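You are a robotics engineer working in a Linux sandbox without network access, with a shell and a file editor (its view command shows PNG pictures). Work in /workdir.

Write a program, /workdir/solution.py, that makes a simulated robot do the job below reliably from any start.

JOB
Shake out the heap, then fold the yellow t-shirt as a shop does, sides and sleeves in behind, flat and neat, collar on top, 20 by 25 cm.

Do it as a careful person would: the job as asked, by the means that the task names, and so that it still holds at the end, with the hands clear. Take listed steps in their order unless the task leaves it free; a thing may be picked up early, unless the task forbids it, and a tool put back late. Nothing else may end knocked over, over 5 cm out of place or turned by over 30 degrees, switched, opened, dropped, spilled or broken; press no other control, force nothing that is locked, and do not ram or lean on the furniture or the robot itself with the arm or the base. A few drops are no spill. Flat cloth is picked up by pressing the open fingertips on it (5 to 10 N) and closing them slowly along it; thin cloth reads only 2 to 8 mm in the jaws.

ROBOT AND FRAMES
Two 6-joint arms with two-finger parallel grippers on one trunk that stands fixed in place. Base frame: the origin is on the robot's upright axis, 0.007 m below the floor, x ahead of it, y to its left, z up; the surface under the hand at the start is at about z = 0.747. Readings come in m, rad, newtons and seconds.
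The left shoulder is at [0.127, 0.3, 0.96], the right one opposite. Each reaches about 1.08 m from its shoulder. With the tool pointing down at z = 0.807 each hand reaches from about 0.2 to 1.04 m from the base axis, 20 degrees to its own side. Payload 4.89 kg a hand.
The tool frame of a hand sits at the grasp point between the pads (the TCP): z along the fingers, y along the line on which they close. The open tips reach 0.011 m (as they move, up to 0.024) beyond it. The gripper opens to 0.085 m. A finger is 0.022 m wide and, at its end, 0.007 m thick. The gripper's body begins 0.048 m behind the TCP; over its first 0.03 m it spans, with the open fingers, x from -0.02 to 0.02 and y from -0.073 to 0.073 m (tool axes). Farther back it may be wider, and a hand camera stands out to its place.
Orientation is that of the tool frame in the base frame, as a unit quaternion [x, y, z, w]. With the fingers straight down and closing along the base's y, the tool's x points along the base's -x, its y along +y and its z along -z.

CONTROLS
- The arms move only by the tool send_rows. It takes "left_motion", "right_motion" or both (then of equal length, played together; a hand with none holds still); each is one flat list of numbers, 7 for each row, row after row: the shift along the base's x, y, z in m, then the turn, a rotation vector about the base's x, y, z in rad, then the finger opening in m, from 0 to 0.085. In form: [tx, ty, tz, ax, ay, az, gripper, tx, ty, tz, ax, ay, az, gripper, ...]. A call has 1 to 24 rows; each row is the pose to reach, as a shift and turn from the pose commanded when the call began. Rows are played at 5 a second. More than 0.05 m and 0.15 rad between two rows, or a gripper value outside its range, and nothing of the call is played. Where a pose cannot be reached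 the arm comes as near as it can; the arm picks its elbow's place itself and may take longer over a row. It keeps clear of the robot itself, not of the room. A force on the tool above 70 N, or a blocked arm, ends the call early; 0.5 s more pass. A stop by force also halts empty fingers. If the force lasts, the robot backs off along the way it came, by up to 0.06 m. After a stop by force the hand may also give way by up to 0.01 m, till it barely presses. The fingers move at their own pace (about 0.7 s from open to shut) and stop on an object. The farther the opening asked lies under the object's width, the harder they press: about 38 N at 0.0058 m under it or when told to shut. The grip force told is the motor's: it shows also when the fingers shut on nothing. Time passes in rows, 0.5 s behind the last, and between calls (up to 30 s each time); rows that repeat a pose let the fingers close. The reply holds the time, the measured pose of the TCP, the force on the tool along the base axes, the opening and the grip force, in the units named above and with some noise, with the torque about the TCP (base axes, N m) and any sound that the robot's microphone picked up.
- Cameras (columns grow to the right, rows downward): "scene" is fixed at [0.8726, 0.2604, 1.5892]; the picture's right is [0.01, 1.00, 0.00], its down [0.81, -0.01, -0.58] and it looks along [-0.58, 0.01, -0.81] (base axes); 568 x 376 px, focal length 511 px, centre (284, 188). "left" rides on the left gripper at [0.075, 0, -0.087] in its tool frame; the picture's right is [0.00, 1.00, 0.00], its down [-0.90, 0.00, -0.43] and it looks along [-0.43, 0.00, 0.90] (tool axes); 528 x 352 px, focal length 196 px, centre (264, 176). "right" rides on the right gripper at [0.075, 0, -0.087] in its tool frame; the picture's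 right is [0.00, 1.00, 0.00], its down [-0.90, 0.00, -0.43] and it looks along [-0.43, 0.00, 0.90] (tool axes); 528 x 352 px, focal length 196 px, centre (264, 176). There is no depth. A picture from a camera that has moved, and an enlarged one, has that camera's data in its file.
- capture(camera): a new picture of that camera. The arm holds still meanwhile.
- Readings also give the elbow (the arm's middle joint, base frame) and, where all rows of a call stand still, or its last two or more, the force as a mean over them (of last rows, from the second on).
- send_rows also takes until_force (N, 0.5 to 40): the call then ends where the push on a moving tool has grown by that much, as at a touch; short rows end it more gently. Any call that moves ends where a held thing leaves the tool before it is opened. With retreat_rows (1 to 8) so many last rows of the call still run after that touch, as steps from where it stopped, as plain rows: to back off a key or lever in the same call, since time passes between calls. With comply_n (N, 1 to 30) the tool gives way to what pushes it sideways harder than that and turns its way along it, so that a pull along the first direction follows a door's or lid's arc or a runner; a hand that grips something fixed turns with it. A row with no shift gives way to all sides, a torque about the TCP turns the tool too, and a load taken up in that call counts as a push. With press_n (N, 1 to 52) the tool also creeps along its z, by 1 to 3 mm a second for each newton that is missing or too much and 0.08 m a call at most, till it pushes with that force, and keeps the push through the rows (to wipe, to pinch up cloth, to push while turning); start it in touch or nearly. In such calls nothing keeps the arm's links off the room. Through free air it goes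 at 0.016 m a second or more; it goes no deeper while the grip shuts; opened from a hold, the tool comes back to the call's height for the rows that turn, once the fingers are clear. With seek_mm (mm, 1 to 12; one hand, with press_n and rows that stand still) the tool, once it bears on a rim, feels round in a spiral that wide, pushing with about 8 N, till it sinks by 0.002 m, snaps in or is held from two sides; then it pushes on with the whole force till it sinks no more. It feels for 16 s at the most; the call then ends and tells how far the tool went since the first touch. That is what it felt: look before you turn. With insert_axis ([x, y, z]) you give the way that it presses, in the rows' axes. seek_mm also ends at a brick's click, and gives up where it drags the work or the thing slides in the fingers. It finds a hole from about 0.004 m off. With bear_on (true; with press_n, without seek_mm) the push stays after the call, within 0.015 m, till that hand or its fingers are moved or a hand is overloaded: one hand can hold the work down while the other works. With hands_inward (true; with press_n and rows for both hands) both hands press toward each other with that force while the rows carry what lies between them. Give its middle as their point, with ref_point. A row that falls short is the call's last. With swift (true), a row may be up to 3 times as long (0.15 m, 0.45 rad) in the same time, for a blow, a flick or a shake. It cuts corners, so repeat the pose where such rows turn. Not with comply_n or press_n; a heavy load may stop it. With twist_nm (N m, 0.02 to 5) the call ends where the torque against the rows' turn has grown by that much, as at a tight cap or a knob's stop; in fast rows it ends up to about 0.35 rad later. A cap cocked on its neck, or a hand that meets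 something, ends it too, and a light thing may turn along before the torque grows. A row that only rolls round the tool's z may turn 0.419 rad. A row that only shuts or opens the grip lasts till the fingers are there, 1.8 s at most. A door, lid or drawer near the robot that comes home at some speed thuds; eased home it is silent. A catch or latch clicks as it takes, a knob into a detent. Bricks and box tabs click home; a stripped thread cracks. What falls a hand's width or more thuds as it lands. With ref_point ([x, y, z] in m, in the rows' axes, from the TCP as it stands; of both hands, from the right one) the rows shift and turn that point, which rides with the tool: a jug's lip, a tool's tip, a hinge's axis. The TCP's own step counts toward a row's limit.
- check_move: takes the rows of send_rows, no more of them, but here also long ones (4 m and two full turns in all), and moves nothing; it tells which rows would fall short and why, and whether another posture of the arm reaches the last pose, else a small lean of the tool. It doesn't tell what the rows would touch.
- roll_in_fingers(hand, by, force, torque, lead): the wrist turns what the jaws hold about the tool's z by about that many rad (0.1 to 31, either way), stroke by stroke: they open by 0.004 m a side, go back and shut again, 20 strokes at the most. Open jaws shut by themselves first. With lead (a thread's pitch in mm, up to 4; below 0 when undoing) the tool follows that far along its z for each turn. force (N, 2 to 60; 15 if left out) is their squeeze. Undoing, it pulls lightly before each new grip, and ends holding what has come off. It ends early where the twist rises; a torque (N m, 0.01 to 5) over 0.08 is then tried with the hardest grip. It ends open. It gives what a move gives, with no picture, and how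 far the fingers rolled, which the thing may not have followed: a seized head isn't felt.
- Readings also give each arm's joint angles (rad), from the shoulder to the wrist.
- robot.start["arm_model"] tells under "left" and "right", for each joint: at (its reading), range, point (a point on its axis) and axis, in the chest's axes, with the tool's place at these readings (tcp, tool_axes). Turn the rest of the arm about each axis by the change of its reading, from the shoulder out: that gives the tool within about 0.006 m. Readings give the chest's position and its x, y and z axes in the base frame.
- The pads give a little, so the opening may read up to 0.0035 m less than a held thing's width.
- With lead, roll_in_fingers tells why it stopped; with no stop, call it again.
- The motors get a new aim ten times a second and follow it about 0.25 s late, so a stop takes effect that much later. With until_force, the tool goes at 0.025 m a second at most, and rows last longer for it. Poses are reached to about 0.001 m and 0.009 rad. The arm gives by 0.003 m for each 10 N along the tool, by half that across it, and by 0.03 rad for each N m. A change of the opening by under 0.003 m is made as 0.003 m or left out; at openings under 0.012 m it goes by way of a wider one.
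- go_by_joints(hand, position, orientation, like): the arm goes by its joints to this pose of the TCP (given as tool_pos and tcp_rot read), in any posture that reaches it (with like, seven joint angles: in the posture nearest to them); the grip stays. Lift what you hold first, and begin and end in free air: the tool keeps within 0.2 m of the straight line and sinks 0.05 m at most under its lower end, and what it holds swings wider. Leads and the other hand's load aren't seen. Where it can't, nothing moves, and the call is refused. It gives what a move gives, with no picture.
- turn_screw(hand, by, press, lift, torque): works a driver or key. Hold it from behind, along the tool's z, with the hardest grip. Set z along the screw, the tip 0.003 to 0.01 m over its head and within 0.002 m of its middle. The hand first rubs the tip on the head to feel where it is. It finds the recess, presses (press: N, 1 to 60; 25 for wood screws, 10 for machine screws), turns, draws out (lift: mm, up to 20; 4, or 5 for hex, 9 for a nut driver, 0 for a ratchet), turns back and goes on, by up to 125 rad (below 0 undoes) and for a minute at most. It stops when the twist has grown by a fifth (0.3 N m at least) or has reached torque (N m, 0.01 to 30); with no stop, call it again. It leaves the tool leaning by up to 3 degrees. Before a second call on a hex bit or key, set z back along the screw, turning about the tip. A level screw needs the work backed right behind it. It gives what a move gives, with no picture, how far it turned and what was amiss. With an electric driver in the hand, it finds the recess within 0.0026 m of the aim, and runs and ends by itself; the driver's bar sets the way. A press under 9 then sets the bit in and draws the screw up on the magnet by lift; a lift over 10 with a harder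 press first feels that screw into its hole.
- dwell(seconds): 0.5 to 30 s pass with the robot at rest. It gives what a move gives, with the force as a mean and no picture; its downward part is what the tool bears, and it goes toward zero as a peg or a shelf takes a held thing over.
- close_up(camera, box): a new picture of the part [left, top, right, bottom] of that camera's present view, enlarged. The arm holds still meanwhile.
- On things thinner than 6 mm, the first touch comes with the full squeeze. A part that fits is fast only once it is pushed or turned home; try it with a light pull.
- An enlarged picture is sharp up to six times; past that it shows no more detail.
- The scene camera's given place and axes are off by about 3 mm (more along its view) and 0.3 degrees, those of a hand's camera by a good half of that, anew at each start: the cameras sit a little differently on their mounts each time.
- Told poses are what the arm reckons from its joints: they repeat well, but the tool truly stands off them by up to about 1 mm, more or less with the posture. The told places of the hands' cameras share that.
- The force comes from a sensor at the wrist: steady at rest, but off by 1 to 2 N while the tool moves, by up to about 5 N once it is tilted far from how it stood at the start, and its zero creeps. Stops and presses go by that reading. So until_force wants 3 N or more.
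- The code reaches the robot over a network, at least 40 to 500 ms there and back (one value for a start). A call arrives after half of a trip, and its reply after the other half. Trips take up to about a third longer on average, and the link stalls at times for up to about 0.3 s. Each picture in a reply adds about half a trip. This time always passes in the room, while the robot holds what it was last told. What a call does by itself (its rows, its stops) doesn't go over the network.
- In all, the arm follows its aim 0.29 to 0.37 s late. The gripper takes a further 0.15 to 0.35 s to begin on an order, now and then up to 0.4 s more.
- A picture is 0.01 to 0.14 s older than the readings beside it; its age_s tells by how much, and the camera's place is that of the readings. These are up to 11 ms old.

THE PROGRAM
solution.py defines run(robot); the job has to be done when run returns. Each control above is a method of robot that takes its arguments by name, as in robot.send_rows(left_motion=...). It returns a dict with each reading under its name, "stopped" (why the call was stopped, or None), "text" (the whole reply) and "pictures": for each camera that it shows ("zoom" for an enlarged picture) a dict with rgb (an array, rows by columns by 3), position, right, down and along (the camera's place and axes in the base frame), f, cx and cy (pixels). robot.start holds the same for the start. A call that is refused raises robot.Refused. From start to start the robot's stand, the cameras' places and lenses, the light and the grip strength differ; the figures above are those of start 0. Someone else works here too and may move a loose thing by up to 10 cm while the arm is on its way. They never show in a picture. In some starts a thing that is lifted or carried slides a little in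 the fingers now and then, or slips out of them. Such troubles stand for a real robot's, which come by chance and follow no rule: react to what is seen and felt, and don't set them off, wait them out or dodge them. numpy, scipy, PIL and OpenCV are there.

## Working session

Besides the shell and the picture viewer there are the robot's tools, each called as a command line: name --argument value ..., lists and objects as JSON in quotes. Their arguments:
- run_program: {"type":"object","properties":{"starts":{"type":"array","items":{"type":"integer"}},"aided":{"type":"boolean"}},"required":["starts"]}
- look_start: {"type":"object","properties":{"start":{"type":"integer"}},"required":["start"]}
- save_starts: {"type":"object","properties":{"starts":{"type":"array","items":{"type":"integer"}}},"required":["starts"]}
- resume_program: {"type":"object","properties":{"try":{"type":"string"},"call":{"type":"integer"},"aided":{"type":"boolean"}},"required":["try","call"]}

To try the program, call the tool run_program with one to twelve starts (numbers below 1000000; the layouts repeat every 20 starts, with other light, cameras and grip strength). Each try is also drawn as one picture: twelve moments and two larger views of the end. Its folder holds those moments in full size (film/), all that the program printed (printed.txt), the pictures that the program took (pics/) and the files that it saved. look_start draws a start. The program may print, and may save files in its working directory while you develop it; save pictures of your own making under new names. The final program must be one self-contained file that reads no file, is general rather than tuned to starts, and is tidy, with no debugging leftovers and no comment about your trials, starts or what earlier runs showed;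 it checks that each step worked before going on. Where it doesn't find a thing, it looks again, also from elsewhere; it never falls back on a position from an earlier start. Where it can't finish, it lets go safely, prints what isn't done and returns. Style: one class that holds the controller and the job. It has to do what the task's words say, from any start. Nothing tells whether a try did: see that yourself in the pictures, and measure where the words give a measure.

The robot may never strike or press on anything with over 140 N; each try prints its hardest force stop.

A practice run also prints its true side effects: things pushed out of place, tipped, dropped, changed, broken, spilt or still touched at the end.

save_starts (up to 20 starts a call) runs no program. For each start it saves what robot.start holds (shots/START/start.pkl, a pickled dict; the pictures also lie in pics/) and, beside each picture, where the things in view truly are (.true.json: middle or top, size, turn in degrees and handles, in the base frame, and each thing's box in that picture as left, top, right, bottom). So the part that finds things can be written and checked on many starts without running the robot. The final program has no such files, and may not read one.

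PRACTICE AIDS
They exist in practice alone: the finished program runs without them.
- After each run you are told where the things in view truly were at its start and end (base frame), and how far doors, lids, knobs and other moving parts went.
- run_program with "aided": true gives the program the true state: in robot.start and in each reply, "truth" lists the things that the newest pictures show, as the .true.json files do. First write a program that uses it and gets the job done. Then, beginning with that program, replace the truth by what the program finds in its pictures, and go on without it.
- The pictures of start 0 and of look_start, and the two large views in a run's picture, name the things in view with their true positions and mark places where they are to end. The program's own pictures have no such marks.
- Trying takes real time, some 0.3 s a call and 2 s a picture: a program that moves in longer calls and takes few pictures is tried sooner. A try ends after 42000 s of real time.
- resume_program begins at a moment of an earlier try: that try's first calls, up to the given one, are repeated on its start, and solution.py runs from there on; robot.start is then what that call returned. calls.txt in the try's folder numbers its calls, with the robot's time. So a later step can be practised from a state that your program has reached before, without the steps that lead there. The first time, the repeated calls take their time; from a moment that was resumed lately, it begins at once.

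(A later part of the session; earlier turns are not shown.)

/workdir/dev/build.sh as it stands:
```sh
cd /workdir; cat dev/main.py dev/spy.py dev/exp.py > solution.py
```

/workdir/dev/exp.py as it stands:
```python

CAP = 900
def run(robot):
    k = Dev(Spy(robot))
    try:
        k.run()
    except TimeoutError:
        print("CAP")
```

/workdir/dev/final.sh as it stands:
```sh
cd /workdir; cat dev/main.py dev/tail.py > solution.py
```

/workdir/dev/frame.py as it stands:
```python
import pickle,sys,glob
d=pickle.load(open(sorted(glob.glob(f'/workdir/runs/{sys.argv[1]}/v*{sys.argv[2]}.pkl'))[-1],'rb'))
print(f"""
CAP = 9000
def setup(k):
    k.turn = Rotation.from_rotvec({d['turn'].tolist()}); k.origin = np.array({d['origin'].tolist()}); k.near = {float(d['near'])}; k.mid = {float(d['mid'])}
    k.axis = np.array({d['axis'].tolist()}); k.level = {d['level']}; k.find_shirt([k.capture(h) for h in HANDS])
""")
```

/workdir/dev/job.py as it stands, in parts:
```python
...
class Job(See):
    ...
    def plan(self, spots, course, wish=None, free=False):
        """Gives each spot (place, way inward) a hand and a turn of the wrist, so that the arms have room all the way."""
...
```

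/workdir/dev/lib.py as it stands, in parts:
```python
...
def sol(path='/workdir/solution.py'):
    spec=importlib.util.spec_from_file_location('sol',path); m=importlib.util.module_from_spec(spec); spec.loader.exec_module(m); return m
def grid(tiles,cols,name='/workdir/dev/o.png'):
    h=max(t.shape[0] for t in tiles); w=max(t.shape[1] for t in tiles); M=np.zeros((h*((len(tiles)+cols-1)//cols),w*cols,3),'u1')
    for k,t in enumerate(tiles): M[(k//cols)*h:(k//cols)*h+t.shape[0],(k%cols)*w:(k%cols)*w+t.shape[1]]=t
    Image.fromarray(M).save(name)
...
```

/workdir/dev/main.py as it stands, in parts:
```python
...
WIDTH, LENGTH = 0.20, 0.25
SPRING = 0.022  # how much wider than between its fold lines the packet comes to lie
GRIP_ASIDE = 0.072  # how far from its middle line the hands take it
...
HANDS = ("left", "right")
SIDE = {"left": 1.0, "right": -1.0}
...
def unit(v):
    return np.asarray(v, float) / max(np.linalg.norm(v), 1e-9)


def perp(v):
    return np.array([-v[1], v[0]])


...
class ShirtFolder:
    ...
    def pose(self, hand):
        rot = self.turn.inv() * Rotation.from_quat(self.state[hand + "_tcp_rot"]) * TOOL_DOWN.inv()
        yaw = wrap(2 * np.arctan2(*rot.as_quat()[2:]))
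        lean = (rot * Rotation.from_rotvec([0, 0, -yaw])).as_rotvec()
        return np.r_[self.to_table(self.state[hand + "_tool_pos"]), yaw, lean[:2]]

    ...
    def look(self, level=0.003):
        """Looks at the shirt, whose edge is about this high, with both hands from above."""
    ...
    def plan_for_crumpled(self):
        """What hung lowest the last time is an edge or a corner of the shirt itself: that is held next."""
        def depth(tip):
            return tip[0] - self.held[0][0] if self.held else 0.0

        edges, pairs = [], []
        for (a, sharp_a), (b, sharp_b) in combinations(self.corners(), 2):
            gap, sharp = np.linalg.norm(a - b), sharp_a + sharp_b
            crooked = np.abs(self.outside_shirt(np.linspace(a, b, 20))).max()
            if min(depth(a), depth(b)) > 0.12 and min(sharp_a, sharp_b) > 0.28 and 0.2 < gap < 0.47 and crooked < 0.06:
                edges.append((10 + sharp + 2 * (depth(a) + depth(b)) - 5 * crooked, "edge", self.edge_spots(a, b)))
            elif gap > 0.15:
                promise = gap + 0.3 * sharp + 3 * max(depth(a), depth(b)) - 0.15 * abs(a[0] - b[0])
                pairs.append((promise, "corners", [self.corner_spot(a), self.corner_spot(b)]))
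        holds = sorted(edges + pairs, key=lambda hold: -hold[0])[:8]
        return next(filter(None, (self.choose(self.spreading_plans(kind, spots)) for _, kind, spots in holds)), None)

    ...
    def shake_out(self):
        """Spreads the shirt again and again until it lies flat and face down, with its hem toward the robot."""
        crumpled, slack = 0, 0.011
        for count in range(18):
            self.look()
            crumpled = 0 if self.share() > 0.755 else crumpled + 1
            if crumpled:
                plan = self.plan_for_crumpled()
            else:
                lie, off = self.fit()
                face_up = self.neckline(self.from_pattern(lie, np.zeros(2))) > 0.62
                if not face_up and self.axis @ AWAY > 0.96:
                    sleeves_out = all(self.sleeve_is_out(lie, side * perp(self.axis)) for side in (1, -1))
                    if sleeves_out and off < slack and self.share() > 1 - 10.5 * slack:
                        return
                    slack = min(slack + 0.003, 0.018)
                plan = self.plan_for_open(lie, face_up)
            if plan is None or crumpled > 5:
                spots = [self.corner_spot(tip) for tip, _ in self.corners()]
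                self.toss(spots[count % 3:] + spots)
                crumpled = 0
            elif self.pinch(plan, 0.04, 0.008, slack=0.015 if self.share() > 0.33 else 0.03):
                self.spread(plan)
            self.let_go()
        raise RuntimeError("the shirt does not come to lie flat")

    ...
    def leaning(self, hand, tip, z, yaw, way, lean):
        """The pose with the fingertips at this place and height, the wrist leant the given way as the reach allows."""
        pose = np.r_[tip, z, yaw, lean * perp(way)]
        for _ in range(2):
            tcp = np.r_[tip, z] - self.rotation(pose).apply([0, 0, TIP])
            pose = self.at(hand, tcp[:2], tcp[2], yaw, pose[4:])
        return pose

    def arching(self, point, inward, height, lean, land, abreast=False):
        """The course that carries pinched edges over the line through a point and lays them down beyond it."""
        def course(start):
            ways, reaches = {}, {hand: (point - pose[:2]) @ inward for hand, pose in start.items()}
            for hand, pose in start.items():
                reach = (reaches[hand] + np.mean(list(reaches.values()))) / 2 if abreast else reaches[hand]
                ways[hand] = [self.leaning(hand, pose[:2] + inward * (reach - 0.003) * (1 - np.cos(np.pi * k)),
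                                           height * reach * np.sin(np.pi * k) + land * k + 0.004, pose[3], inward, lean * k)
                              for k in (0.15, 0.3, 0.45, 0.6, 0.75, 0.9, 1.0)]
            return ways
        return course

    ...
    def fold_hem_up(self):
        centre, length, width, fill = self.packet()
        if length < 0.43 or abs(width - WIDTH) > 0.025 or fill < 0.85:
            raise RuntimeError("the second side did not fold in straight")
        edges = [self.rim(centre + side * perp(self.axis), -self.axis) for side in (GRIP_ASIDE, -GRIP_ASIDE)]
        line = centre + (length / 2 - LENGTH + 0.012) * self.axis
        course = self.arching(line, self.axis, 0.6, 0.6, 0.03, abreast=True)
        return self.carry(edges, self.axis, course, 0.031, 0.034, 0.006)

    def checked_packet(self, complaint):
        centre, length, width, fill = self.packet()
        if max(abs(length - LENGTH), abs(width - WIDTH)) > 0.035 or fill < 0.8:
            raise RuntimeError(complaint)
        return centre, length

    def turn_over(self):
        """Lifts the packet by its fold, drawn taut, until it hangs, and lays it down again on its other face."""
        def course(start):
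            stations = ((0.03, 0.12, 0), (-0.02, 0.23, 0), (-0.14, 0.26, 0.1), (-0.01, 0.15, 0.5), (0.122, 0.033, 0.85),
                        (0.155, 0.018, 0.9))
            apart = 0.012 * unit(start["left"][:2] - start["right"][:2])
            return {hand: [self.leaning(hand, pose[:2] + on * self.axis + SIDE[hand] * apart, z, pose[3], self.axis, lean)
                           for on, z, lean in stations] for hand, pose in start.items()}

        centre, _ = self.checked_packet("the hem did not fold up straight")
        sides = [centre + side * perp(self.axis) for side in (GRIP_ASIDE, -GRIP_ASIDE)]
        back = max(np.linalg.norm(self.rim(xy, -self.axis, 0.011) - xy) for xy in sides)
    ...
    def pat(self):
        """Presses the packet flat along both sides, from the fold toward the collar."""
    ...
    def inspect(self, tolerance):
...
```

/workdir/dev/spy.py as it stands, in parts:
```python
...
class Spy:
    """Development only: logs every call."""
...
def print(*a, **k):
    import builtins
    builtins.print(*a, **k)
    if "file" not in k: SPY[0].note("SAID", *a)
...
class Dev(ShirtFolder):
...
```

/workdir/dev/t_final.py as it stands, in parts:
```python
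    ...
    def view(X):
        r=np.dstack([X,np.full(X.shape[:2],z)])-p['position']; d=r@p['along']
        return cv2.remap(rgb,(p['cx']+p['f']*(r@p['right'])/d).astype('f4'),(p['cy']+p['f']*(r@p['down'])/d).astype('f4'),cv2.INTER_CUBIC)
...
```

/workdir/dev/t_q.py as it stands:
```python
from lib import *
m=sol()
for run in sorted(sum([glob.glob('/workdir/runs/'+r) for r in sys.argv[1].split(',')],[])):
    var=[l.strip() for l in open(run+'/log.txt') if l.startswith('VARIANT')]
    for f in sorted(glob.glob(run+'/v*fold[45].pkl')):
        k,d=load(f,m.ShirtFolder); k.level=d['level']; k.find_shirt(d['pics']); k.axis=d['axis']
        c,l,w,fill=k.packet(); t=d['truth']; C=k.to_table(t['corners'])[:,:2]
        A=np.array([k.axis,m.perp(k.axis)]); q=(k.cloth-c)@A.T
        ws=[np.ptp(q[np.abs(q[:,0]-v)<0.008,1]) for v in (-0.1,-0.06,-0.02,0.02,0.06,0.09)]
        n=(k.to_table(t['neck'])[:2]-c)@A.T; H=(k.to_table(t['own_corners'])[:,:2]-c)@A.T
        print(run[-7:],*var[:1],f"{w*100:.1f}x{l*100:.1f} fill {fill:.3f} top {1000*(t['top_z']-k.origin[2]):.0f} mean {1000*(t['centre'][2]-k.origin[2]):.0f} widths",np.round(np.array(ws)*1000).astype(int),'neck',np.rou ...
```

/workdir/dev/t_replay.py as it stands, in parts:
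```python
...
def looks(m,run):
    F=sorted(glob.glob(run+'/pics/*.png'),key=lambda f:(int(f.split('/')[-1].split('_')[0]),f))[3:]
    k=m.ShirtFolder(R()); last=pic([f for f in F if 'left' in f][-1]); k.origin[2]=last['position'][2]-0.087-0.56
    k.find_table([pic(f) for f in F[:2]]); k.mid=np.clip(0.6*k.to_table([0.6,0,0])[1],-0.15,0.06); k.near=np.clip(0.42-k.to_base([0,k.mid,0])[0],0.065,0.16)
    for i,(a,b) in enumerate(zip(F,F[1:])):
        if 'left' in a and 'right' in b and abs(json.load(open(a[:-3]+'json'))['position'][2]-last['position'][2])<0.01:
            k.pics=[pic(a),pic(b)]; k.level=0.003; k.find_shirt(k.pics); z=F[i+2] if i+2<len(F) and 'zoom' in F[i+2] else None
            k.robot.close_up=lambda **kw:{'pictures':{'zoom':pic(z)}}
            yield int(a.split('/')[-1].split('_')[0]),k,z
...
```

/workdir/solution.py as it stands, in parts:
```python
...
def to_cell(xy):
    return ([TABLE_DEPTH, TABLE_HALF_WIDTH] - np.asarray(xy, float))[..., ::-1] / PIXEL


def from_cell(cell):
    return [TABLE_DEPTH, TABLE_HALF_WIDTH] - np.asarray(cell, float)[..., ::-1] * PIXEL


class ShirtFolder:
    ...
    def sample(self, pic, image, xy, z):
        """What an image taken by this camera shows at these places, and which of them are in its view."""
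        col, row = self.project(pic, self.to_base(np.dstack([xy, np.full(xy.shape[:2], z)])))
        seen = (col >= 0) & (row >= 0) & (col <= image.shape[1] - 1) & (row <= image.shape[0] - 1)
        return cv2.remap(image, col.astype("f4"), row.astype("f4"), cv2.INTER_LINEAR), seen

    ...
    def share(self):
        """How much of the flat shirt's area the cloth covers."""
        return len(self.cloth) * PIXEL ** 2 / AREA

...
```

View /workdir/dev/o.png

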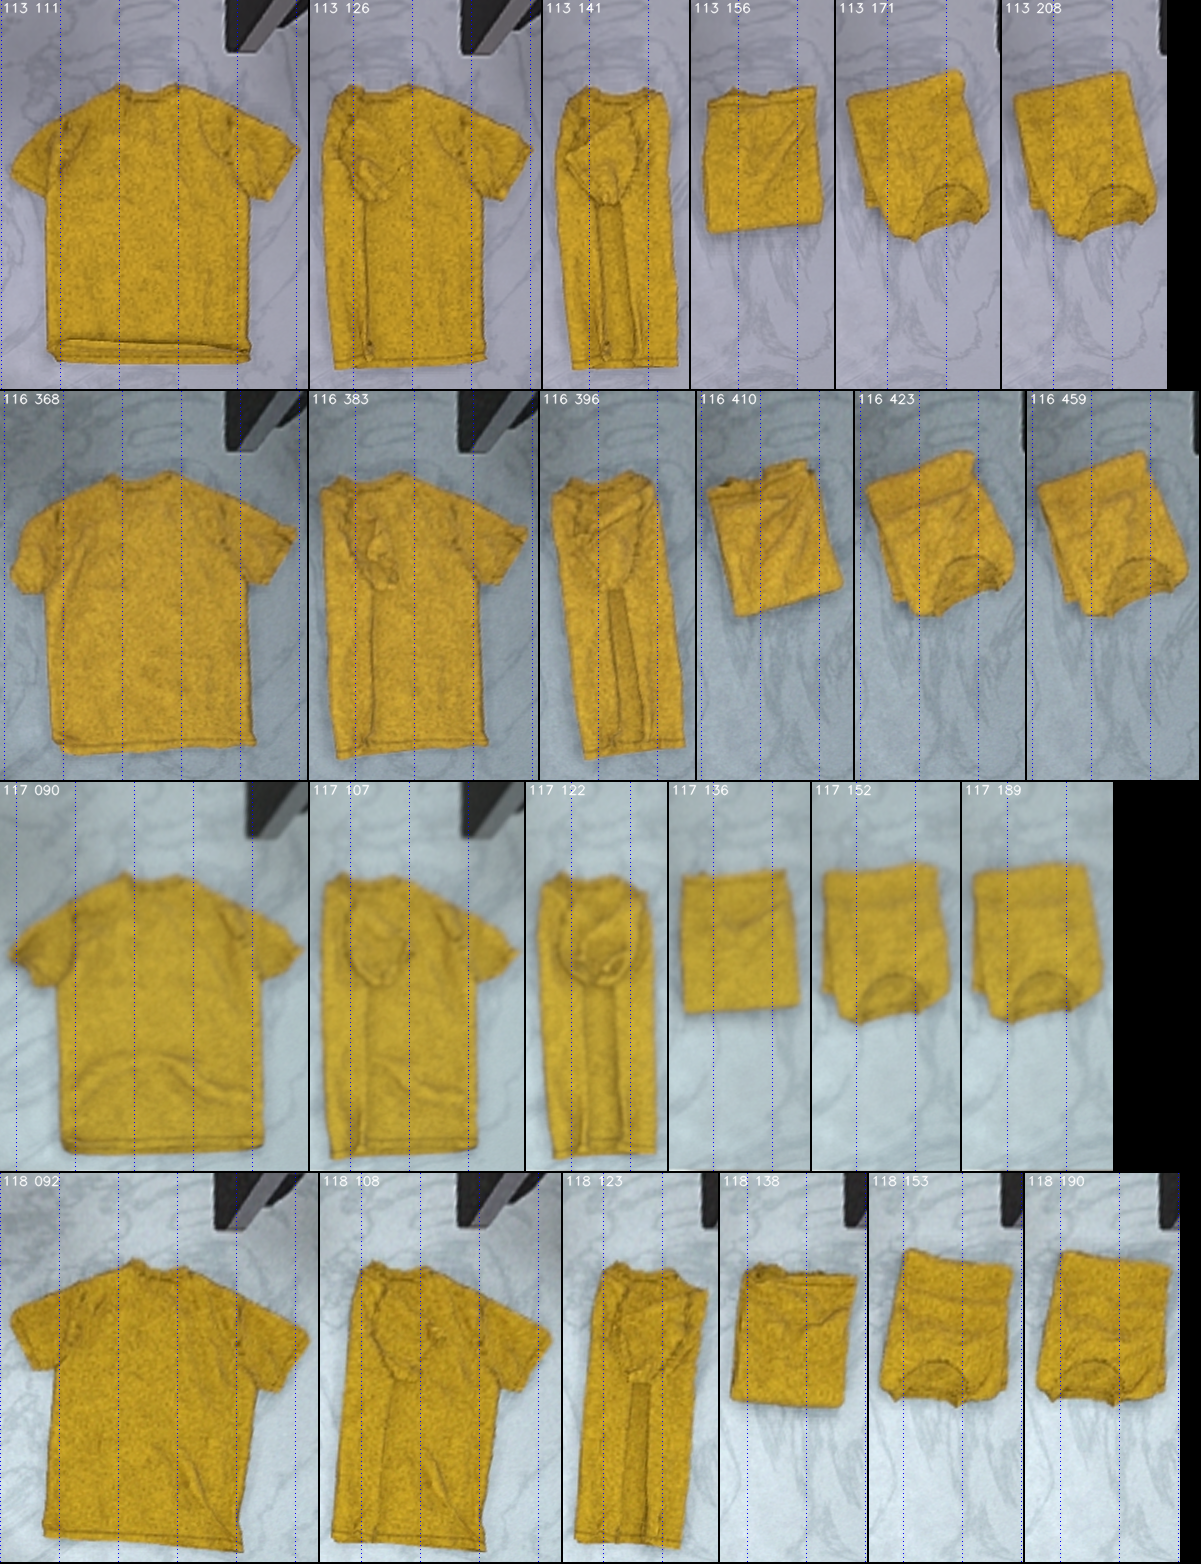

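```bash
cd /workdir && cp dev/main.py dev/main_020.py && python3 - <<'EOF'
p='dev/main.py'; s=open(p).read()
def rep(a,b):
    global s
    assert s.count(a)==1,(s.count(a),a)
    s=s.replace(a,b)
rep('SPRING = 0.022','SPRING = 0.025')
rep('''            if min(depth(a), depth(b)) > 0.12 and min(sharp_a, sharp_b) > 0.28 and 0.2 < gap < 0.47 and crooked < 0.06:
''','''            deep = min(depth(a), depth(b))
            square = min(sharp_a, sharp_b) > (0.2 if deep > 0.255 and gap > 0.28 else 0.28)
            if deep > 0.12 and square and 0.2 < gap < 0.47 and crooked < 0.06:
''')
rep('for count in range(18):','for count in range(40):')
rep('''            if plan is None or crumpled > 5:''','''            if plan is None or crumpled > (7 if plan["kind"] == "edge" else 5):''')
rep('''    def arching(self, point, inward, height, lean, land, abreast=False):
''','''    def shared_lean(self, place, most):
        """The lean that both hands reach beside this place. Hands that lean unequally pull the cloth askew."""
        poses = [self.leaning(hand, place + SIDE[hand] * GRIP_ASIDE * perp(self.axis), 0.03, 0.0, self.axis, most)
                 for hand in HANDS]
        return max(min(pose[4:] @ perp(self.axis) for pose in poses), 0.1)

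    def arching(self, point, inward, height, lean, land, abreast=False):
''')
rep('''        line = centre + (length / 2 - LENGTH + 0.012) * self.axis
        course = self.arching(line, self.axis, 0.6, 0.6, 0.03, abreast=True)
''','''        line = centre + (length / 2 - LENGTH + 0.01) * self.axis
        lean = self.shared_lean(line + 0.2 * self.axis, 0.6)
        course = self.arching(line, self.axis, 0.6, lean, 0.03, abreast=True)
''')
rep('''            stations = ((0.03, 0.12, 0), (-0.02, 0.23, 0), (-0.14, 0.26, 0.1), (-0.01, 0.15, 0.5), (0.122, 0.033, 0.85),
                        (0.155, 0.018, 0.9))
            apart = 0.012 * unit(start["left"][:2] - start["right"][:2])
            return {hand: [self.leaning(hand, pose[:2] + on * self.axis + SIDE[hand] * apart, z, pose[3], self.axis, lean)
                           for on, z, lean in stations] for hand, pose in start.items()}

        centre, _ = self.checked_packet("the hem did not fold up straight")
''','''            stations = ((0.03, 0.12, 0), (-0.02, 0.23, 0), (-0.14, 0.26, 0.15), (-0.01, 0.15, 0.8), (0.122, 0.033, 1),
                        (0.155, 0.018, 1))
            apart = 0.012 * unit(start["left"][:2] - start["right"][:2])
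            return {h: [self.leaning(h, pose[:2] + on * self.axis + SIDE[h] * apart, z, pose[3], self.axis, k * lean)
                        for on, z, k in stations] for h, pose in start.items()}

        centre, _ = self.checked_packet("the hem did not fold up straight")
        lean = self.shared_lean(centre + 0.085 * self.axis, 0.9)
''')
open(p,'w').write(s)
EOF
python3 dev/frame.py 013_start41 fold2 > dev/exp.py && cat >> dev/exp.py <<'EOF'
def run(robot):
    k = Dev(Spy(robot)); setup(k)
    k.fold_hem_up(); k.look(0.018); k.turn_over(); k.look(0.018); k.pat(); k.look(0.016); k.inspect(0.05)
EOF
sh dev/build.sh; cd dev; python3 t_tip.py '015_*' | cut -c1-170
```

```text
015_start60 skew   0.8 right tip ahead  -0.0 mm leans [0.2  0.16] roll [0.   0.02] len 0.226 | turn: went [0.155 0.155] leans [0.23 0.1 ] roll [0.   0.07]
015_start62 skew   1.8 right tip ahead   0.0 mm leans [0.05 0.1 ] roll [-0.01 -0.  ] len 0.219 | turn: went [0.155 0.155] leans [-0.14  0.06] roll [-0.06  0.02]
015_start63 skew  -0.4 right tip ahead   0.0 mm leans [0.26 0.26] roll [0. 0.] len 0.228 | turn: went [0.155 0.155] leans [0.22 0.22] roll [-0. -0.]
015_start65 skew   0.2 right tip ahead   0.0 mm leans [-0.04  0.1 ] roll [-0.06  0.  ] len 0.230 | turn: went [0.155 0.155] leans [-0.09  0.1 ] roll [-0.07  0.  ]
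015_start66 skew   3.3 right tip ahead   0.0 mm leans [0.01 0.1 ] roll [-0.04 -0.  ] len 0.226 | turn: went [0.155 0.155] leans [-0.04  0.1 ] roll [-0.05 -0.  ]
015_start67 skew  -6.4 right tip ahead  -0.0 mm leans [ 0.1  -0.13] roll [-0.    0.09] len 0.254 | turn: went [0.155 0.155] leans [ 0.1  -0.13] roll [-0.    0.09]
015_start68 skew  -2.6 right tip ahead   0.0 mm leans [0.16 0.16] roll [0. 0.] len 0.228 | turn: went [0.155 0.155] leans [0.19 0.1 ] roll [-0.    0.05]
015_start70 skew   1.8 right tip ahead   0.0 mm leans [0.05 0.1 ] roll [-0.02 -0.  ] len 0.226 | turn: went [0.155 0.155] leans [0.01 0.1 ] roll [-0.04 -0.  ]
015_start71 skew   1.8 right tip ahead   0.0 mm leans [0.51 0.51] roll [0. 0.] len 0.229 | turn: went [0.155 0.155] leans [0.52 0.53] roll [-0.02  0.03]
015_start72 skew  -2.0 right tip ahead   0.0 mm leans [0.38 0.34] roll [0.   0.02] len 0.232 | turn: went [0.155 0.155] leans [0.41 0.32] roll [0.   0.04]
015_start72 skew  -0.2 right tip ahead  -0.0 mm leans [0.56 0.56] roll [0. 0.] len 0.225 | turn: went [0.155 0.155] leans [0.56 0.52] roll [-0.02  0.05]
015_start73 skew  -3.6 right tip ahead   0.0 mm leans [ 0.1  -0.04] roll [0.   0.05] len 0.233 | turn: went [0.155 0.155] leans [ 0.1  -0.14] roll [0.   0.07]
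fit [ 2.21943381e+12 -8.91096274e-01 -3.09235512e-01] sd before 2.636753386607452 after 1.5470045123088234 corr 0.3743576028891741
```

resume_program --try "013_start41" --call 68 --aided true

```text
start 41: the program ran to its end; ended at 172 s after 67 calls; force stops 0; side effects: none; picture: runs/021_start41/film.png
truly, at the start (base frame, m): yellow t-shirt middle [0.539, 0.138, 0.776], its own corners (two of the hem, then the upper outer ends) [[0.62, 0.14, 0.742], [0.546, 0.115, 0.742], [0.515, 0.234, 0.741], [0.605, 0.07, 0.743]], the middle of its top edge [0.444, 0.183, 0.742], 17% lying open
truly, at the end (base frame, m): yellow t-shirt middle [0.752, 0.111, 0.752], its own corners (two of the hem, then the upper outer ends) [[0.656, 0.044, 0.745], [0.648, 0.163, 0.744], [0.72, 0.073, 0.751], [0.731, 0.13, 0.753]], the middle of its top edge [0.623, 0.086, 0.744], 28% lying open
The shirt is folded to 21.4 by 25.8 cm, collar on top.
```

```bash
cd /workdir; grep -v -E "truth|check_move|capture|close_up" runs/021_start41/log.txt | sed -n 9,28p | cut -c1-260; cd dev; python3 t_skew.py '019_*,021_*'; python3 t_q.py '019_*,021_*'; python3 t_folds.py '019_start41,021_start41' 'z*fold3,z*fold4,z*fold5' 0.0009 1
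```

```text
#10 real 54 cpu 0.0 sim 105.5 send_rows {'left_motion': 6, 'right_motion': 6, 'press_n': 7.0} | l [0.4111, 0.1411, 0.7691] F[-1.8, -0.2, 8.2] o0.002 g45.9 | r [0.4262, -0.0057, 0.7696] F[0.2, -0.6, 8.2] o0.0031 g45.6
pinched {'left': (0.0291, 0.002), 'right': (0.0296, 0.0031)}
#11 real 136 cpu 0.0 sim 110.2 send_rows {'left_motion': 15, 'right_motion': 15, 'swift': False} | l [0.7987, 0.1909, 0.7956] F[0.1, 0.3, 0.3] o0.002 g45.9 | r [0.8167, 0.0431, 0.7939] F[-0.5, -0.1, 0.6] o0.0031 g45.9
#12 real 171 cpu 0.0 sim 112.4 send_rows {'left_motion': 4, 'right_motion': 4} | l [0.8484, 0.197, 0.8553] F[0.2, 0.1, 0.1] o0.03 g0.0 | r [0.8665, 0.0496, 0.8535] F[-0.4, -0.6, 0.1] o0.03 g0.0
#14 real 175 cpu 0.0 sim 114.7 send_rows {'left_motion': 7, 'right_motion': 7, 'swift': True} | l [0.5483, 0.2343, 1.3] F[0.9, -0.1, 0.3] o0.085 g0.2 | r [0.5703, -0.0643, 1.2997] F[-0.2, -0.5, -0.2] o0.085 g0.0
LOOK 0.041 (0.26, 51)
PACKET 0.233 0.189 0.928
TRY fold3  room 0.024
  at {'left': [0.351, -0.058, 0.023, -1.517, 0.0, 0.0], 'right': [0.358, -0.201, 0.023, 1.625, 0.0, 0.0]}
#20 real 180 cpu 0.0 sim 119.0 send_rows {'left_motion': 13, 'right_motion': 13, 'swift': False} | l [0.6301, 0.1664, 0.8999] F[0.5, -0.1, 0.7] o0.0554 g0.1 | r [0.6485, 0.0229, 0.9011] F[-0.2, -0.2, 0.3] o0.0554 g0.0
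drift left [-0.002, 0.008] 0.02
drift right [0.0, -0.002] 0.016
#23 real 188 cpu 0.1 sim 120.8 send_rows {'left_motion': 3, 'right_motion': 3, 'swift': False} | l [0.6278, 0.1726, 0.7755] F[0.3, 0.5, 0.1] o0.0554 g0.2 | r [0.648, 0.0205, 0.7741] F[0.2, -0.1, 1.4] o0.0554 g0.1
#24 real 245 cpu 0.0 sim 124.0 send_rows {'left_motion': 8, 'right_motion': 8, 'press_n': 7.0} | l [0.6553, 0.1758, 0.7715] F[-3.1, -2.4, 13.7] o0.0074 g41.4 | r [0.675, 0.0247, 0.7726] F[-3.0, -0.1, 8.3] o0.0066 g45.7
pinched {'left': (0.0315, 0.0074), 'right': (0.0326, 0.0066)}
#25 real 337 cpu 0.0 sim 129.3 send_rows {'left_motion': 22, 'right_motion': 22, 'swift': False} | l [0.8092, 0.2057, 0.7784] F[0.0, -9.3, 3.7] o0.007 g40.1 | r [0.8307, 0.0346, 0.7802] F[-3.8, 8.9, 5.5] o0.007 g45.8
#26 real 391 cpu 0.0 sim 132.8 send_rows {'left_motion': 4, 'right_motion': 4} | l [0.8585, 0.215, 0.8354] F[0.0, -0.2, 0.2] o0.0304 g0.1 | r [0.8823, 0.0378, 0.836] F[-0.5, -0.2, 1.0] o0.03 g0.0
#28 real 394 cpu 0.0 sim 136.1 send_rows {'left_motion': 7, 'right_motion': 7, 'swift': True} | l [0.5496, 0.2346, 1.2991] F[-0.1, -0.3, -0.2] o0.085 g0.1 | r [0.5714, -0.064, 1.2992] F[-0.2, -0.3, 0.6] o0.085 g0.1
LOOK 0.047 (0.28, 33)
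PACKET 0.258 0.21 0.873
019_start41 table   4.2 skew  -3.7 hem   0.9 axis turn  -0.6 yaw [-1.5, 1.6] open [2.0, 3.1] moved [[418, 13], [458, -5]] ['left [-0.002, 0.002]', 'right [-0.002, -0.002]']
021_start41 table   4.2 skew  -5.4 hem   1.0 axis turn   0.1 yaw [-1.5, 1.6] open [2.0, 3.1] moved [[419, 17], [455, -5]] ['left [-0.002, 0.002]', 'right [-0.002, -0.002]']
start41 20.7x25.4 fill 0.900 top 35 mean 14 widths [185 183 193 201 207 201] neck [119   0] hem [73 37] quad [195 216 185 229]
start41 21.0x25.0 fill 0.915 top 32 mean 12 widths [188 191 199 207 211 203] neck [118  -2] hem [76 39] quad [204 220 188 224]
start41 21.0x25.8 fill 0.873 top 33 mean 12 widths [188 190 196 206 212 198] neck [112  10] hem [82 80] quad [206 211 188 228]
start41 21.4x25.8 fill 0.861 top 33 mean 12 widths [190 188 198 206 216 200] neck [112  10] hem [83 81] quad [205 213 188 230]
```

View /workdir/dev/o.png

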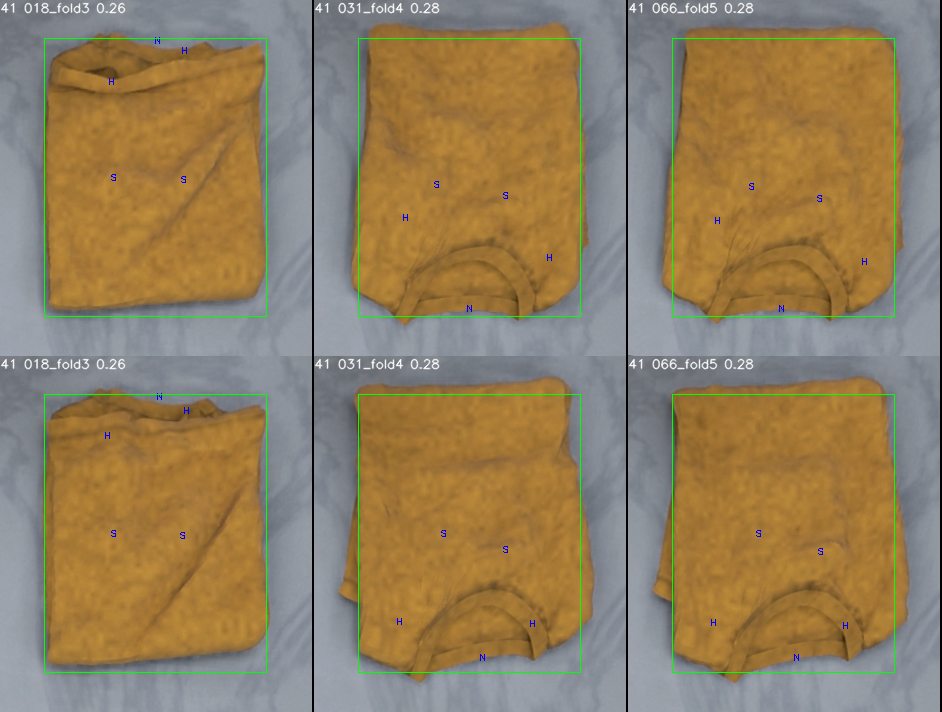

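```bash
cd /workdir && cp dev/main_020.py dev/main.py && python3 - <<'EOF'
p='dev/main.py'; s=open(p).read()
def rep(a,b):
    global s
    assert s.count(a)==1,(s.count(a),a)
    s=s.replace(a,b)
rep('SPRING = 0.022','SPRING = 0.026')
rep('''            if min(depth(a), depth(b)) > 0.12 and min(sharp_a, sharp_b) > 0.28 and 0.2 < gap < 0.47 and crooked < 0.06:
''','''            deep = min(depth(a), depth(b))
            square = min(sharp_a, sharp_b) > (0.2 if deep > 0.255 and gap > 0.28 else 0.28)
            if deep > 0.12 and square and 0.2 < gap < 0.47 and crooked < 0.06:
''')
rep('for count in range(18):','for count in range(40):')
rep('''            if plan is None or crumpled > 5:''','''            if plan is None or crumpled > (7 if plan["kind"] == "edge" else 5):''')
open(p,'w').write(s)
open('dev/exp.py','w').write('''
CAP = 2000
def run(robot):
    k = Dev(Spy(robot))
    try:
        k.run()
    except TimeoutError:
        print("CAP")
''')
EOF
sh dev/build.sh && python3 dev/mock.py 2 7 | grep -E "sim|Not done|^The shirt" ; sh dev/final.sh; cp solution.py dev/final_022.py; diff dev/final_020.py solution.py
```

```text
The shirt is folded to 18.4 by 25.0 cm, collar on top.
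2 sim 551.0 awake 280 calls 481 {'room': 0.024, 'stretch': 0.8, 'len': 2.122, 'turn': 4.703} []
The shirt is folded to 18.0 by 24.8 cm, collar on top.
7 sim 688.6 awake 352 calls 622 {'room': 0.024, 'stretch': 0.8, 'len': 2.154, 'turn': 4.489} []
21c21
< SPRING = 0.022  # how much wider than between its fold lines the packet comes to lie
---
> SPRING = 0.026  # how much wider than between its fold lines the packet comes to lie
655c655,657
<             if min(depth(a), depth(b)) > 0.12 and min(sharp_a, sharp_b) > 0.28 and 0.2 < gap < 0.47 and crooked < 0.06:
---
>             deep = min(depth(a), depth(b))
>             square = min(sharp_a, sharp_b) > (0.2 if deep > 0.255 and gap > 0.28 else 0.28)
>             if deep > 0.12 and square and 0.2 < gap < 0.47 and crooked < 0.06:
717c719
<         for count in range(18):
---
>         for count in range(40):
731c733
<             if plan is None or crumpled > 5:
---
>             if plan is None or crumpled > (7 if plan["kind"] == "edge" else 5):
```

run_program --starts '[1003,2025,3046,4067,5089,6110,7131,8153,9174,10196,11200,12221]' --aided false

```text
start 1003: the program ran to its end; ended at 298 s after 191 calls; force stops 0; side effects: none; picture: runs/022_start1003/film.png
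truly, at the start (base frame, m): yellow t-shirt middle [0.628, 0.014, 0.776], its own corners (two of the hem, then the upper outer ends) [[0.578, 0.083, 0.747], [0.587, 0.001, 0.742], [0.62, -0.097, 0.742], [0.557, 0.078, 0.742]], the middle of its top edge [0.683, -0.017, 0.743], 17% lying open
truly, at the end (base frame, m): yellow t-shirt middle [0.755, -0.002, 0.754], its own corners (two of the hem, then the upper outer ends) [[0.675, -0.011, 0.749], [0.678, 0.057, 0.743], [0.709, -0.058, 0.76], [0.739, 0.021, 0.754]], the middle of its top edge [0.626, 0.018, 0.744], 27% lying open
The shirt is folded to 20.0 by 24.8 cm, collar on top.

start 2025: the program ran to its end; ended at 313 s after 196 calls; force stops 0; side effects: none; picture: runs/022_start2025/film.png
truly, at the start (base frame, m): yellow t-shirt middle [0.58, -0.226, 0.77], its own corners (two of the hem, then the upper outer ends) [[0.531, -0.227, 0.74], [0.526, -0.266, 0.74], [0.557, -0.331, 0.739], [0.515, -0.153, 0.74]], the middle of its top edge [0.643, -0.304, 0.74], 17% lying open
truly, at the end (base frame, m): yellow t-shirt middle [0.755, -0.126, 0.751], its own corners (two of the hem, then the upper outer ends) [[0.669, -0.135, 0.748], [0.658, -0.05, 0.739], [0.709, -0.178, 0.761], [0.756, -0.093, 0.749]], the middle of its top edge [0.623, -0.11, 0.74], 27% lying open
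The shirt is folded to 20.0 by 24.7 cm, collar on top.

start 3046: the program ran to its end; ended at 207 s after 146 calls; force stops 0; side effects: none; picture: runs/022_start3046/film.png
truly, at the start (base frame, m): yellow t-shirt middle [0.59, -0.222, 0.783], its own corners (two of the hem, then the upper outer ends) [[0.592, -0.251, 0.748], [0.506, -0.221, 0.751], [0.548, -0.231, 0.767], [0.546, -0.316, 0.757]], the middle of its top edge [0.591, -0.14, 0.794], 17% lying open
truly, at the end (base frame, m): yellow t-shirt middle [0.772, -0.136, 0.759], its own corners (two of the hem, then the upper outer ends) [[0.654, -0.165, 0.755], [0.667, -0.092, 0.753], [0.76, -0.181, 0.77], [0.775, -0.107, 0.765]], the middle of its top edge [0.639, -0.135, 0.75], 28% lying open
The shirt is folded to 21.1 by 25.0 cm, collar on top.

start 4067: the program ran to its end; ended at 221 s after 163 calls; force stops 0; side effects: none; picture: runs/022_start4067/film.png
truly, at the start (base frame, m): yellow t-shirt middle [0.533, 0.211, 0.781], its own corners (two of the hem, then the upper outer ends) [[0.453, 0.202, 0.747], [0.525, 0.233, 0.747], [0.566, 0.117, 0.747], [0.461, 0.273, 0.748]], the middle of its top edge [0.632, 0.174, 0.747], 17% lying open; blue jeans middle [0.65, 0.818, 0.78], its own corners (two of the hem, then the upper outer ends) [[0.808, 0.9, 0.769], [0.659, 0.921, 0.772], [0.554, 0.903, 0.748], [0.623, 0.816, 0.752]], the middle of its top edge [0.563, 0.819, 0.747], 24% lying open
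truly, at the end (base frame, m): yellow t-shirt middle [0.756, 0.151, 0.757], its own corners (two of the hem, then the upper outer ends) [[0.673, 0.067, 0.749], [0.656, 0.166, 0.756], [0.73, 0.09, 0.761], [0.697, 0.19, 0.757]], the middle of its top edge [0.631, 0.13, 0.75], 26% lying open
The shirt is folded to 19.3 by 24.4 cm, collar on top.

start 5089: the program ran to its end; ended at 255 s after 181 calls; force stops 0; side effects: none; picture: runs/022_start5089/film.png
truly, at the start (base frame, m): yellow t-shirt middle [0.556, 0.141, 0.767], its own corners (two of the hem, then the upper outer ends) [[0.475, 0.14, 0.733], [0.549, 0.164, 0.733], [0.579, 0.044, 0.733], [0.49, 0.21, 0.735]], the middle of its top edge [0.65, 0.094, 0.733], 17% lying open
truly, at the end (base frame, m): yellow t-shirt middle [0.747, 0.08, 0.745], its own corners (two of the hem, then the upper outer ends) [[0.658, 0.019, 0.741], [0.65, 0.131, 0.738], [0.737, 0.023, 0.752], [0.694, 0.122, 0.745]], the middle of its top edge [0.612, 0.07, 0.737], 27% lying open
The shirt is folded to 19.8 by 25.7 cm, collar on top.

start 6110: the program ran to its end; ended at 377 s after 263 calls; force stops 0; side effects: none; picture: runs/022_start6110/film.png
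truly, at the start (base frame, m): yellow t-shirt middle [0.554, -0.184, 0.783], its own corners (two of the hem, then the upper outer ends) [[0.475, -0.163, 0.747], [0.564, -0.167, 0.746], [0.604, -0.177, 0.746], [0.6, -0.112, 0.746]], the middle of its top edge [0.646, -0.205, 0.751], 16% lying open
truly, at the end (base frame, m): yellow t-shirt middle [0.775, -0.118, 0.757], its own corners (two of the hem, then the upper outer ends) [[0.656, -0.126, 0.749], [0.675, -0.053, 0.747], [0.73, -0.157, 0.763], [0.748, -0.143, 0.764]], the middle of its top edge [0.649, -0.089, 0.747], 25% lying open
The shirt is folded to 19.7 by 24.6 cm, collar on top.

start 7131: the program ran to its end; ended at 195 s after 146 calls; force stops 0; side effects: none; picture: runs/022_start7131/film.png
truly, at the start (base frame, m): yellow t-shirt middle [0.464, 0.102, 0.772], its own corners (two of the hem, then the upper outer ends) [[0.383, 0.107, 0.738], [0.459, 0.125, 0.738], [0.479, 0.003, 0.737], [0.404, 0.175, 0.739]], the middle of its top edge [0.554, 0.048, 0.738], 17% lying open; blue jeans middle [0.687, 0.678, 0.771], its own corners (two of the hem, then the upper outer ends) [[0.857, 0.731, 0.76], [0.713, 0.779, 0.762], [0.606, 0.779, 0.739], [0.659, 0.681, 0.743]], the middle of its top edge [0.601, 0.695, 0.738], 24% lying open
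truly, at the end (base frame, m): yellow t-shirt middle [0.671, 0.073, 0.75], its own corners (two of the hem, then the upper outer ends) [[0.568, 0.007, 0.738], [0.594, 0.107, 0.738], [0.657, 0.088, 0.757], [0.622, 0.118, 0.75]], the middle of its top edge [0.534, 0.064, 0.738], 27% lying open
The shirt is folded to 19.7 by 25.5 cm, collar on top.

start 8153: the program ran to its end; ended at 421 s after 276 calls; force stops 0; side effects: none; picture: runs/022_start8153/film.png
truly, at the start (base frame, m): yellow t-shirt middle [0.558, 0.23, 0.775], its own corners (two of the hem, then the upper outer ends) [[0.524, 0.297, 0.747], [0.523, 0.201, 0.742], [0.597, 0.125, 0.742], [0.48, 0.314, 0.742]], the middle of its top edge [0.547, 0.299, 0.742], 17% lying open; blue jeans middle [0.668, 0.808, 0.775], its own corners (two of the hem, then the upper outer ends) [[0.824, 0.893, 0.765], [0.674, 0.912, 0.767], [0.57, 0.891, 0.743], [0.641, 0.805, 0.747]], the middle of its top edge [0.581, 0.808, 0.742], 24% lying open
truly, at the end (base frame, m): yellow t-shirt middle [0.773, 0.134, 0.753], its own corners (two of the hem, then the upper outer ends) [[0.686, 0.044, 0.742], [0.658, 0.158, 0.75], [0.727, 0.172, 0.758], [0.729, 0.078, 0.749]], the middle of its top edge [0.655, 0.107, 0.743], 25% lying open
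The shirt is folded to 19.9 by 24.5 cm, collar on top.

start 9174: the program ran to its end; ended at 175 s after 130 calls; force stops 0; side effects: none; picture: runs/022_start9174/film.png
truly, at the start (base frame, m): yellow t-shirt middle [0.603, -0.017, 0.766], its own corners (two of the hem, then the upper outer ends) [[0.683, -0.028, 0.732], [0.606, -0.04, 0.732], [0.594, 0.083, 0.732], [0.657, -0.094, 0.733]], the middle of its top edge [0.516, 0.044, 0.732], 17% lying open
truly, at the end (base frame, m): yellow t-shirt middle [0.756, -0.002, 0.743], its own corners (two of the hem, then the upper outer ends) [[0.653, -0.039, 0.735], [0.674, 0.061, 0.738], [0.735, -0.039, 0.746], [0.731, 0.042, 0.744]], the middle of its top edge [0.625, 0.028, 0.732], 27% lying open
The shirt is folded to 20.4 by 25.1 cm, collar on top.

start 10196: the program ran to its end; ended at 616 s after 411 calls; force stops 0; side effects: none; picture: runs/022_start10196/film.png
truly, at the start (base frame, m): yellow t-shirt middle [0.514, 0.142, 0.784], its own corners (two of the hem, then the upper outer ends) [[0.594, 0.146, 0.75], [0.521, 0.12, 0.75], [0.486, 0.238, 0.75], [0.582, 0.076, 0.751]], the middle of its top edge [0.417, 0.184, 0.75], 17% lying open
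truly, at the end (base frame, m): yellow t-shirt middle [0.747, 0.106, 0.76], its own corners (two of the hem, then the upper outer ends) [[0.655, 0.023, 0.755], [0.625, 0.125, 0.753], [0.74, 0.054, 0.769], [0.728, 0.146, 0.758]], the middle of its top edge [0.621, 0.064, 0.75], 28% lying open
Trouble: the packet measures 22.1 by 24.3 cm and fills 90% of that.
The shirt is folded to 20.6 by 25.2 cm, collar on top.

start 11200: the program ran to its end; ended at 243 s after 163 calls; force stops 0; side effects: none; picture: runs/022_start11200/film.png
truly, at the start (base frame, m): yellow t-shirt middle [0.533, 0.166, 0.782], its own corners (two of the hem, then the upper outer ends) [[0.452, 0.164, 0.748], [0.526, 0.188, 0.748], [0.557, 0.069, 0.748], [0.467, 0.234, 0.75]], the middle of its top edge [0.628, 0.12, 0.748], 17% lying open
truly, at the end (base frame, m): yellow t-shirt middle [0.753, 0.087, 0.758], its own corners (two of the hem, then the upper outer ends) [[0.637, -0.014, 0.753], [0.634, 0.146, 0.758], [0.735, 0.024, 0.76], [0.754, 0.125, 0.762]], the middle of its top edge [0.626, 0.078, 0.75], 27% lying open
The shirt is folded to 21.3 by 24.7 cm, collar on top.

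start 12221: the program ran to its end; ended at 591 s after 363 calls; force stops 0; side effects: none; picture: runs/022_start12221/film.png
truly, at the start (base frame, m): yellow t-shirt middle [0.539, 0.138, 0.776], its own corners (two of the hem, then the upper outer ends) [[0.62, 0.14, 0.742], [0.546, 0.115, 0.742], [0.515, 0.234, 0.741], [0.605, 0.07, 0.743]], the middle of its top edge [0.444, 0.183, 0.742], 17% lying open; blue jeans middle [0.726, 0.753, 0.775], its own corners (two of the hem, then the upper outer ends) [[0.891, 0.82, 0.764], [0.744, 0.855, 0.766], [0.637, 0.846, 0.743], [0.699, 0.753, 0.747]], the middle of its top edge [0.639, 0.762, 0.742], 24% lying open
truly, at the end (base frame, m): yellow t-shirt middle [0.762, 0.101, 0.754], its own corners (two of the hem, then the upper outer ends) [[0.665, 0.036, 0.742], [0.653, 0.135, 0.742], [0.772, 0.085, 0.757], [0.735, 0.148, 0.753]], the middle of its top edge [0.634, 0.083, 0.742], 25% lying open
The shirt is folded to 19.4 by 24.9 cm, collar on top.
```

```bash
cd /workdir/dev && python3 t_final.py '022_*'; cd ..; grep -hi -E "stop|thud|slip|block" runs/022_*/calls.txt | sed -E 's/^[0-9]+ [0-9.]+ s //' | sort | uniq -c | head; cat runs/022_*/printed.txt | grep -v "^The shirt is folded"; cmp solution.py dev/final_022.py && cmp solution.py runs/022_start1003/solution.py && echo same
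```

```text
1003: 20.8 x 25.6 fill 0.89
10196: 21.2 x 25.7 fill 0.90
11200: 21.8 x 24.9 fill 0.85
12221: 19.8 x 25.1 fill 0.89
2025: 21.0 x 25.0 fill 0.88
3046: 21.6 x 25.3 fill 0.89
4067: 20.2 x 25.2 fill 0.89
5089: 20.4 x 26.0 fill 0.87
6110: 19.7 x 24.4 fill 0.87
7131: 20.0 x 26.0 fill 0.89
8153: 20.7 x 24.6 fill 0.85
9174: 20.8 x 25.5 fill 0.87
Trouble: the packet measures 22.1 by 24.3 cm and fills 90% of that.
same
```

View /workdir/dev/o.png

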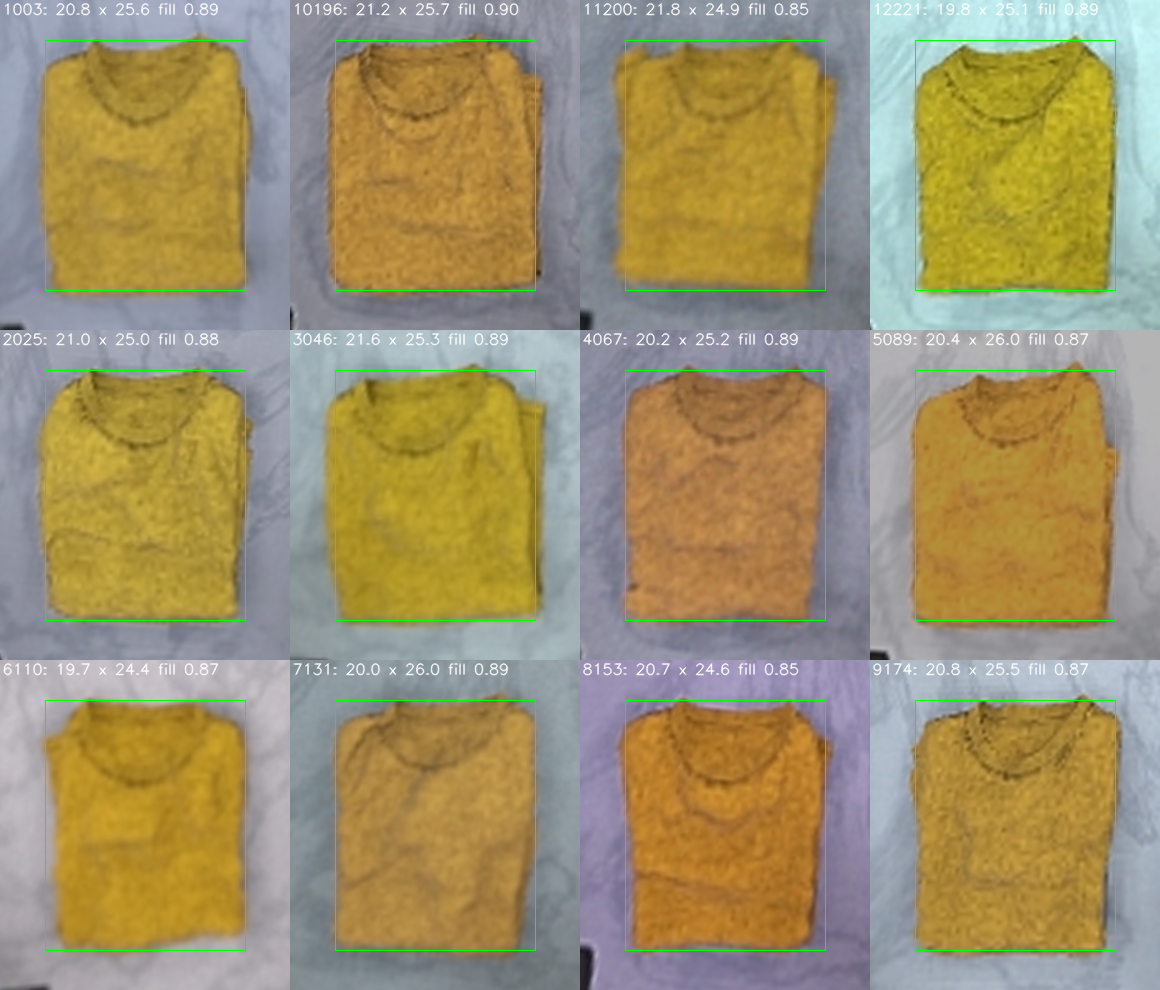

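```bash
cd /workdir && cmp solution.py runs/022_start1003/solution.py && echo "same as tested" && python3 -m py_compile solution.py && grep -nE "truth|pickle|imwrite|[^_]open\(|import os|Spy|CAP" solution.py; grep -c "^class " solution.py; grep -nE "#" solution.py | cut -c1-140
cd dev && cat > t_miss.py <<'EOF'
"""Looks after which the shirt lay as before, although a pinch had been approached in between."""
from t_replay import *
m=sol(); T=[]
for run in sorted(glob.glob('/workdir/runs/022_*')):
    N=sorted(int(f.split('/')[-1].split('_')[0]) for f in glob.glob(run+'/pics/*.png') if 'zoom' not in f)
    prev=None; same=[]; shares=[]
    for n,k,z in looks(m,run):
        im=np.ascontiguousarray(k.sample(k.view,k.view['rgb'],m.from_cell(np.dstack(np.indices(m.MAP_SHAPE)[::-1])),0)[0]); c=int(m.to_cell([0,k.mid])[0])
        im=cv2.resize(im[10:400,c-190:c+190],None,fx=0.24,fy=0.24,interpolation=cv2.INTER_AREA); im=np.clip(im*(150/np.median(im)),0,255).astype('u1')
        cv2.putText(im,run.split('start')[1] if prev is None else str(n),(1,10),0,0.35,(255,0,0) if prev is None else (0,0,0),1,cv2.LINE_AA); T.append(im)
        if prev and any(prev[0]+1<x<n for x in N) and (prev[1]&k.mask).sum()/(prev[1]|k.mask).sum()>0.85: same.append((prev[0],n))
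        prev=n,k.mask.copy(); shares.append(k.share())
    print(run.split('start')[1],'looks',len(shares),f'most open {max(shares):.2f}','unchanged between',same)
grid(T,16)
EOF
python3 t_miss.py
```

```text
same as tested
1
21:SPRING = 0.026  # how much wider than between its fold lines the packet comes to lie
22:GRIP_ASIDE = 0.072  # how far from its middle line the hands take it
23:PATIENCE = 1800  # seconds after which the job is not begun anew
29:TIP, HOVER, HANG, LOOKOUT = 0.023, 0.16, 0.53, 0.56  # heights of the TCP over the table
38:# The shirt's pattern: u across the chest, v up from the top of the collar.
100:        self.near, self.mid = 0.0, 0.0  # where the middle of the hem is laid
101:        self.level, self.view = 0.003, None  # of the last look: the cloth's height and the left hand's picture
103:        self.held = []  # where the hands last let go
105:        self.axis = AWAY  # from the hem to the collar
110:    # ---- frames and the arms' shape
195:    # ---- moving
258:    # ---- seeing
409:    # ---- the shape of what is seen
509:    # ---- pinching
594:    # ---- shaking out
742:    # ---- folding
863:    # ---- the job
1003 looks 12 most open 0.95 unchanged between [(170, 185)]
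10196 looks 26 most open 0.95 unchanged between []
11200 looks 10 most open 0.95 unchanged between []
12221 looks 22 most open 0.96 unchanged between []
2025 looks 12 most open 0.97 unchanged between []
3046 looks 9 most open 0.92 unchanged between []
4067 looks 10 most open 0.94 unchanged between []
5089 looks 11 most open 0.92 unchanged between []
6110 looks 16 most open 0.95 unchanged between []
7131 looks 9 most open 0.94 unchanged between [(118, 133)]
8153 looks 17 most open 0.97 unchanged between [(11, 25), (183, 202)]
9174 looks 8 most open 0.92 unchanged between []
```

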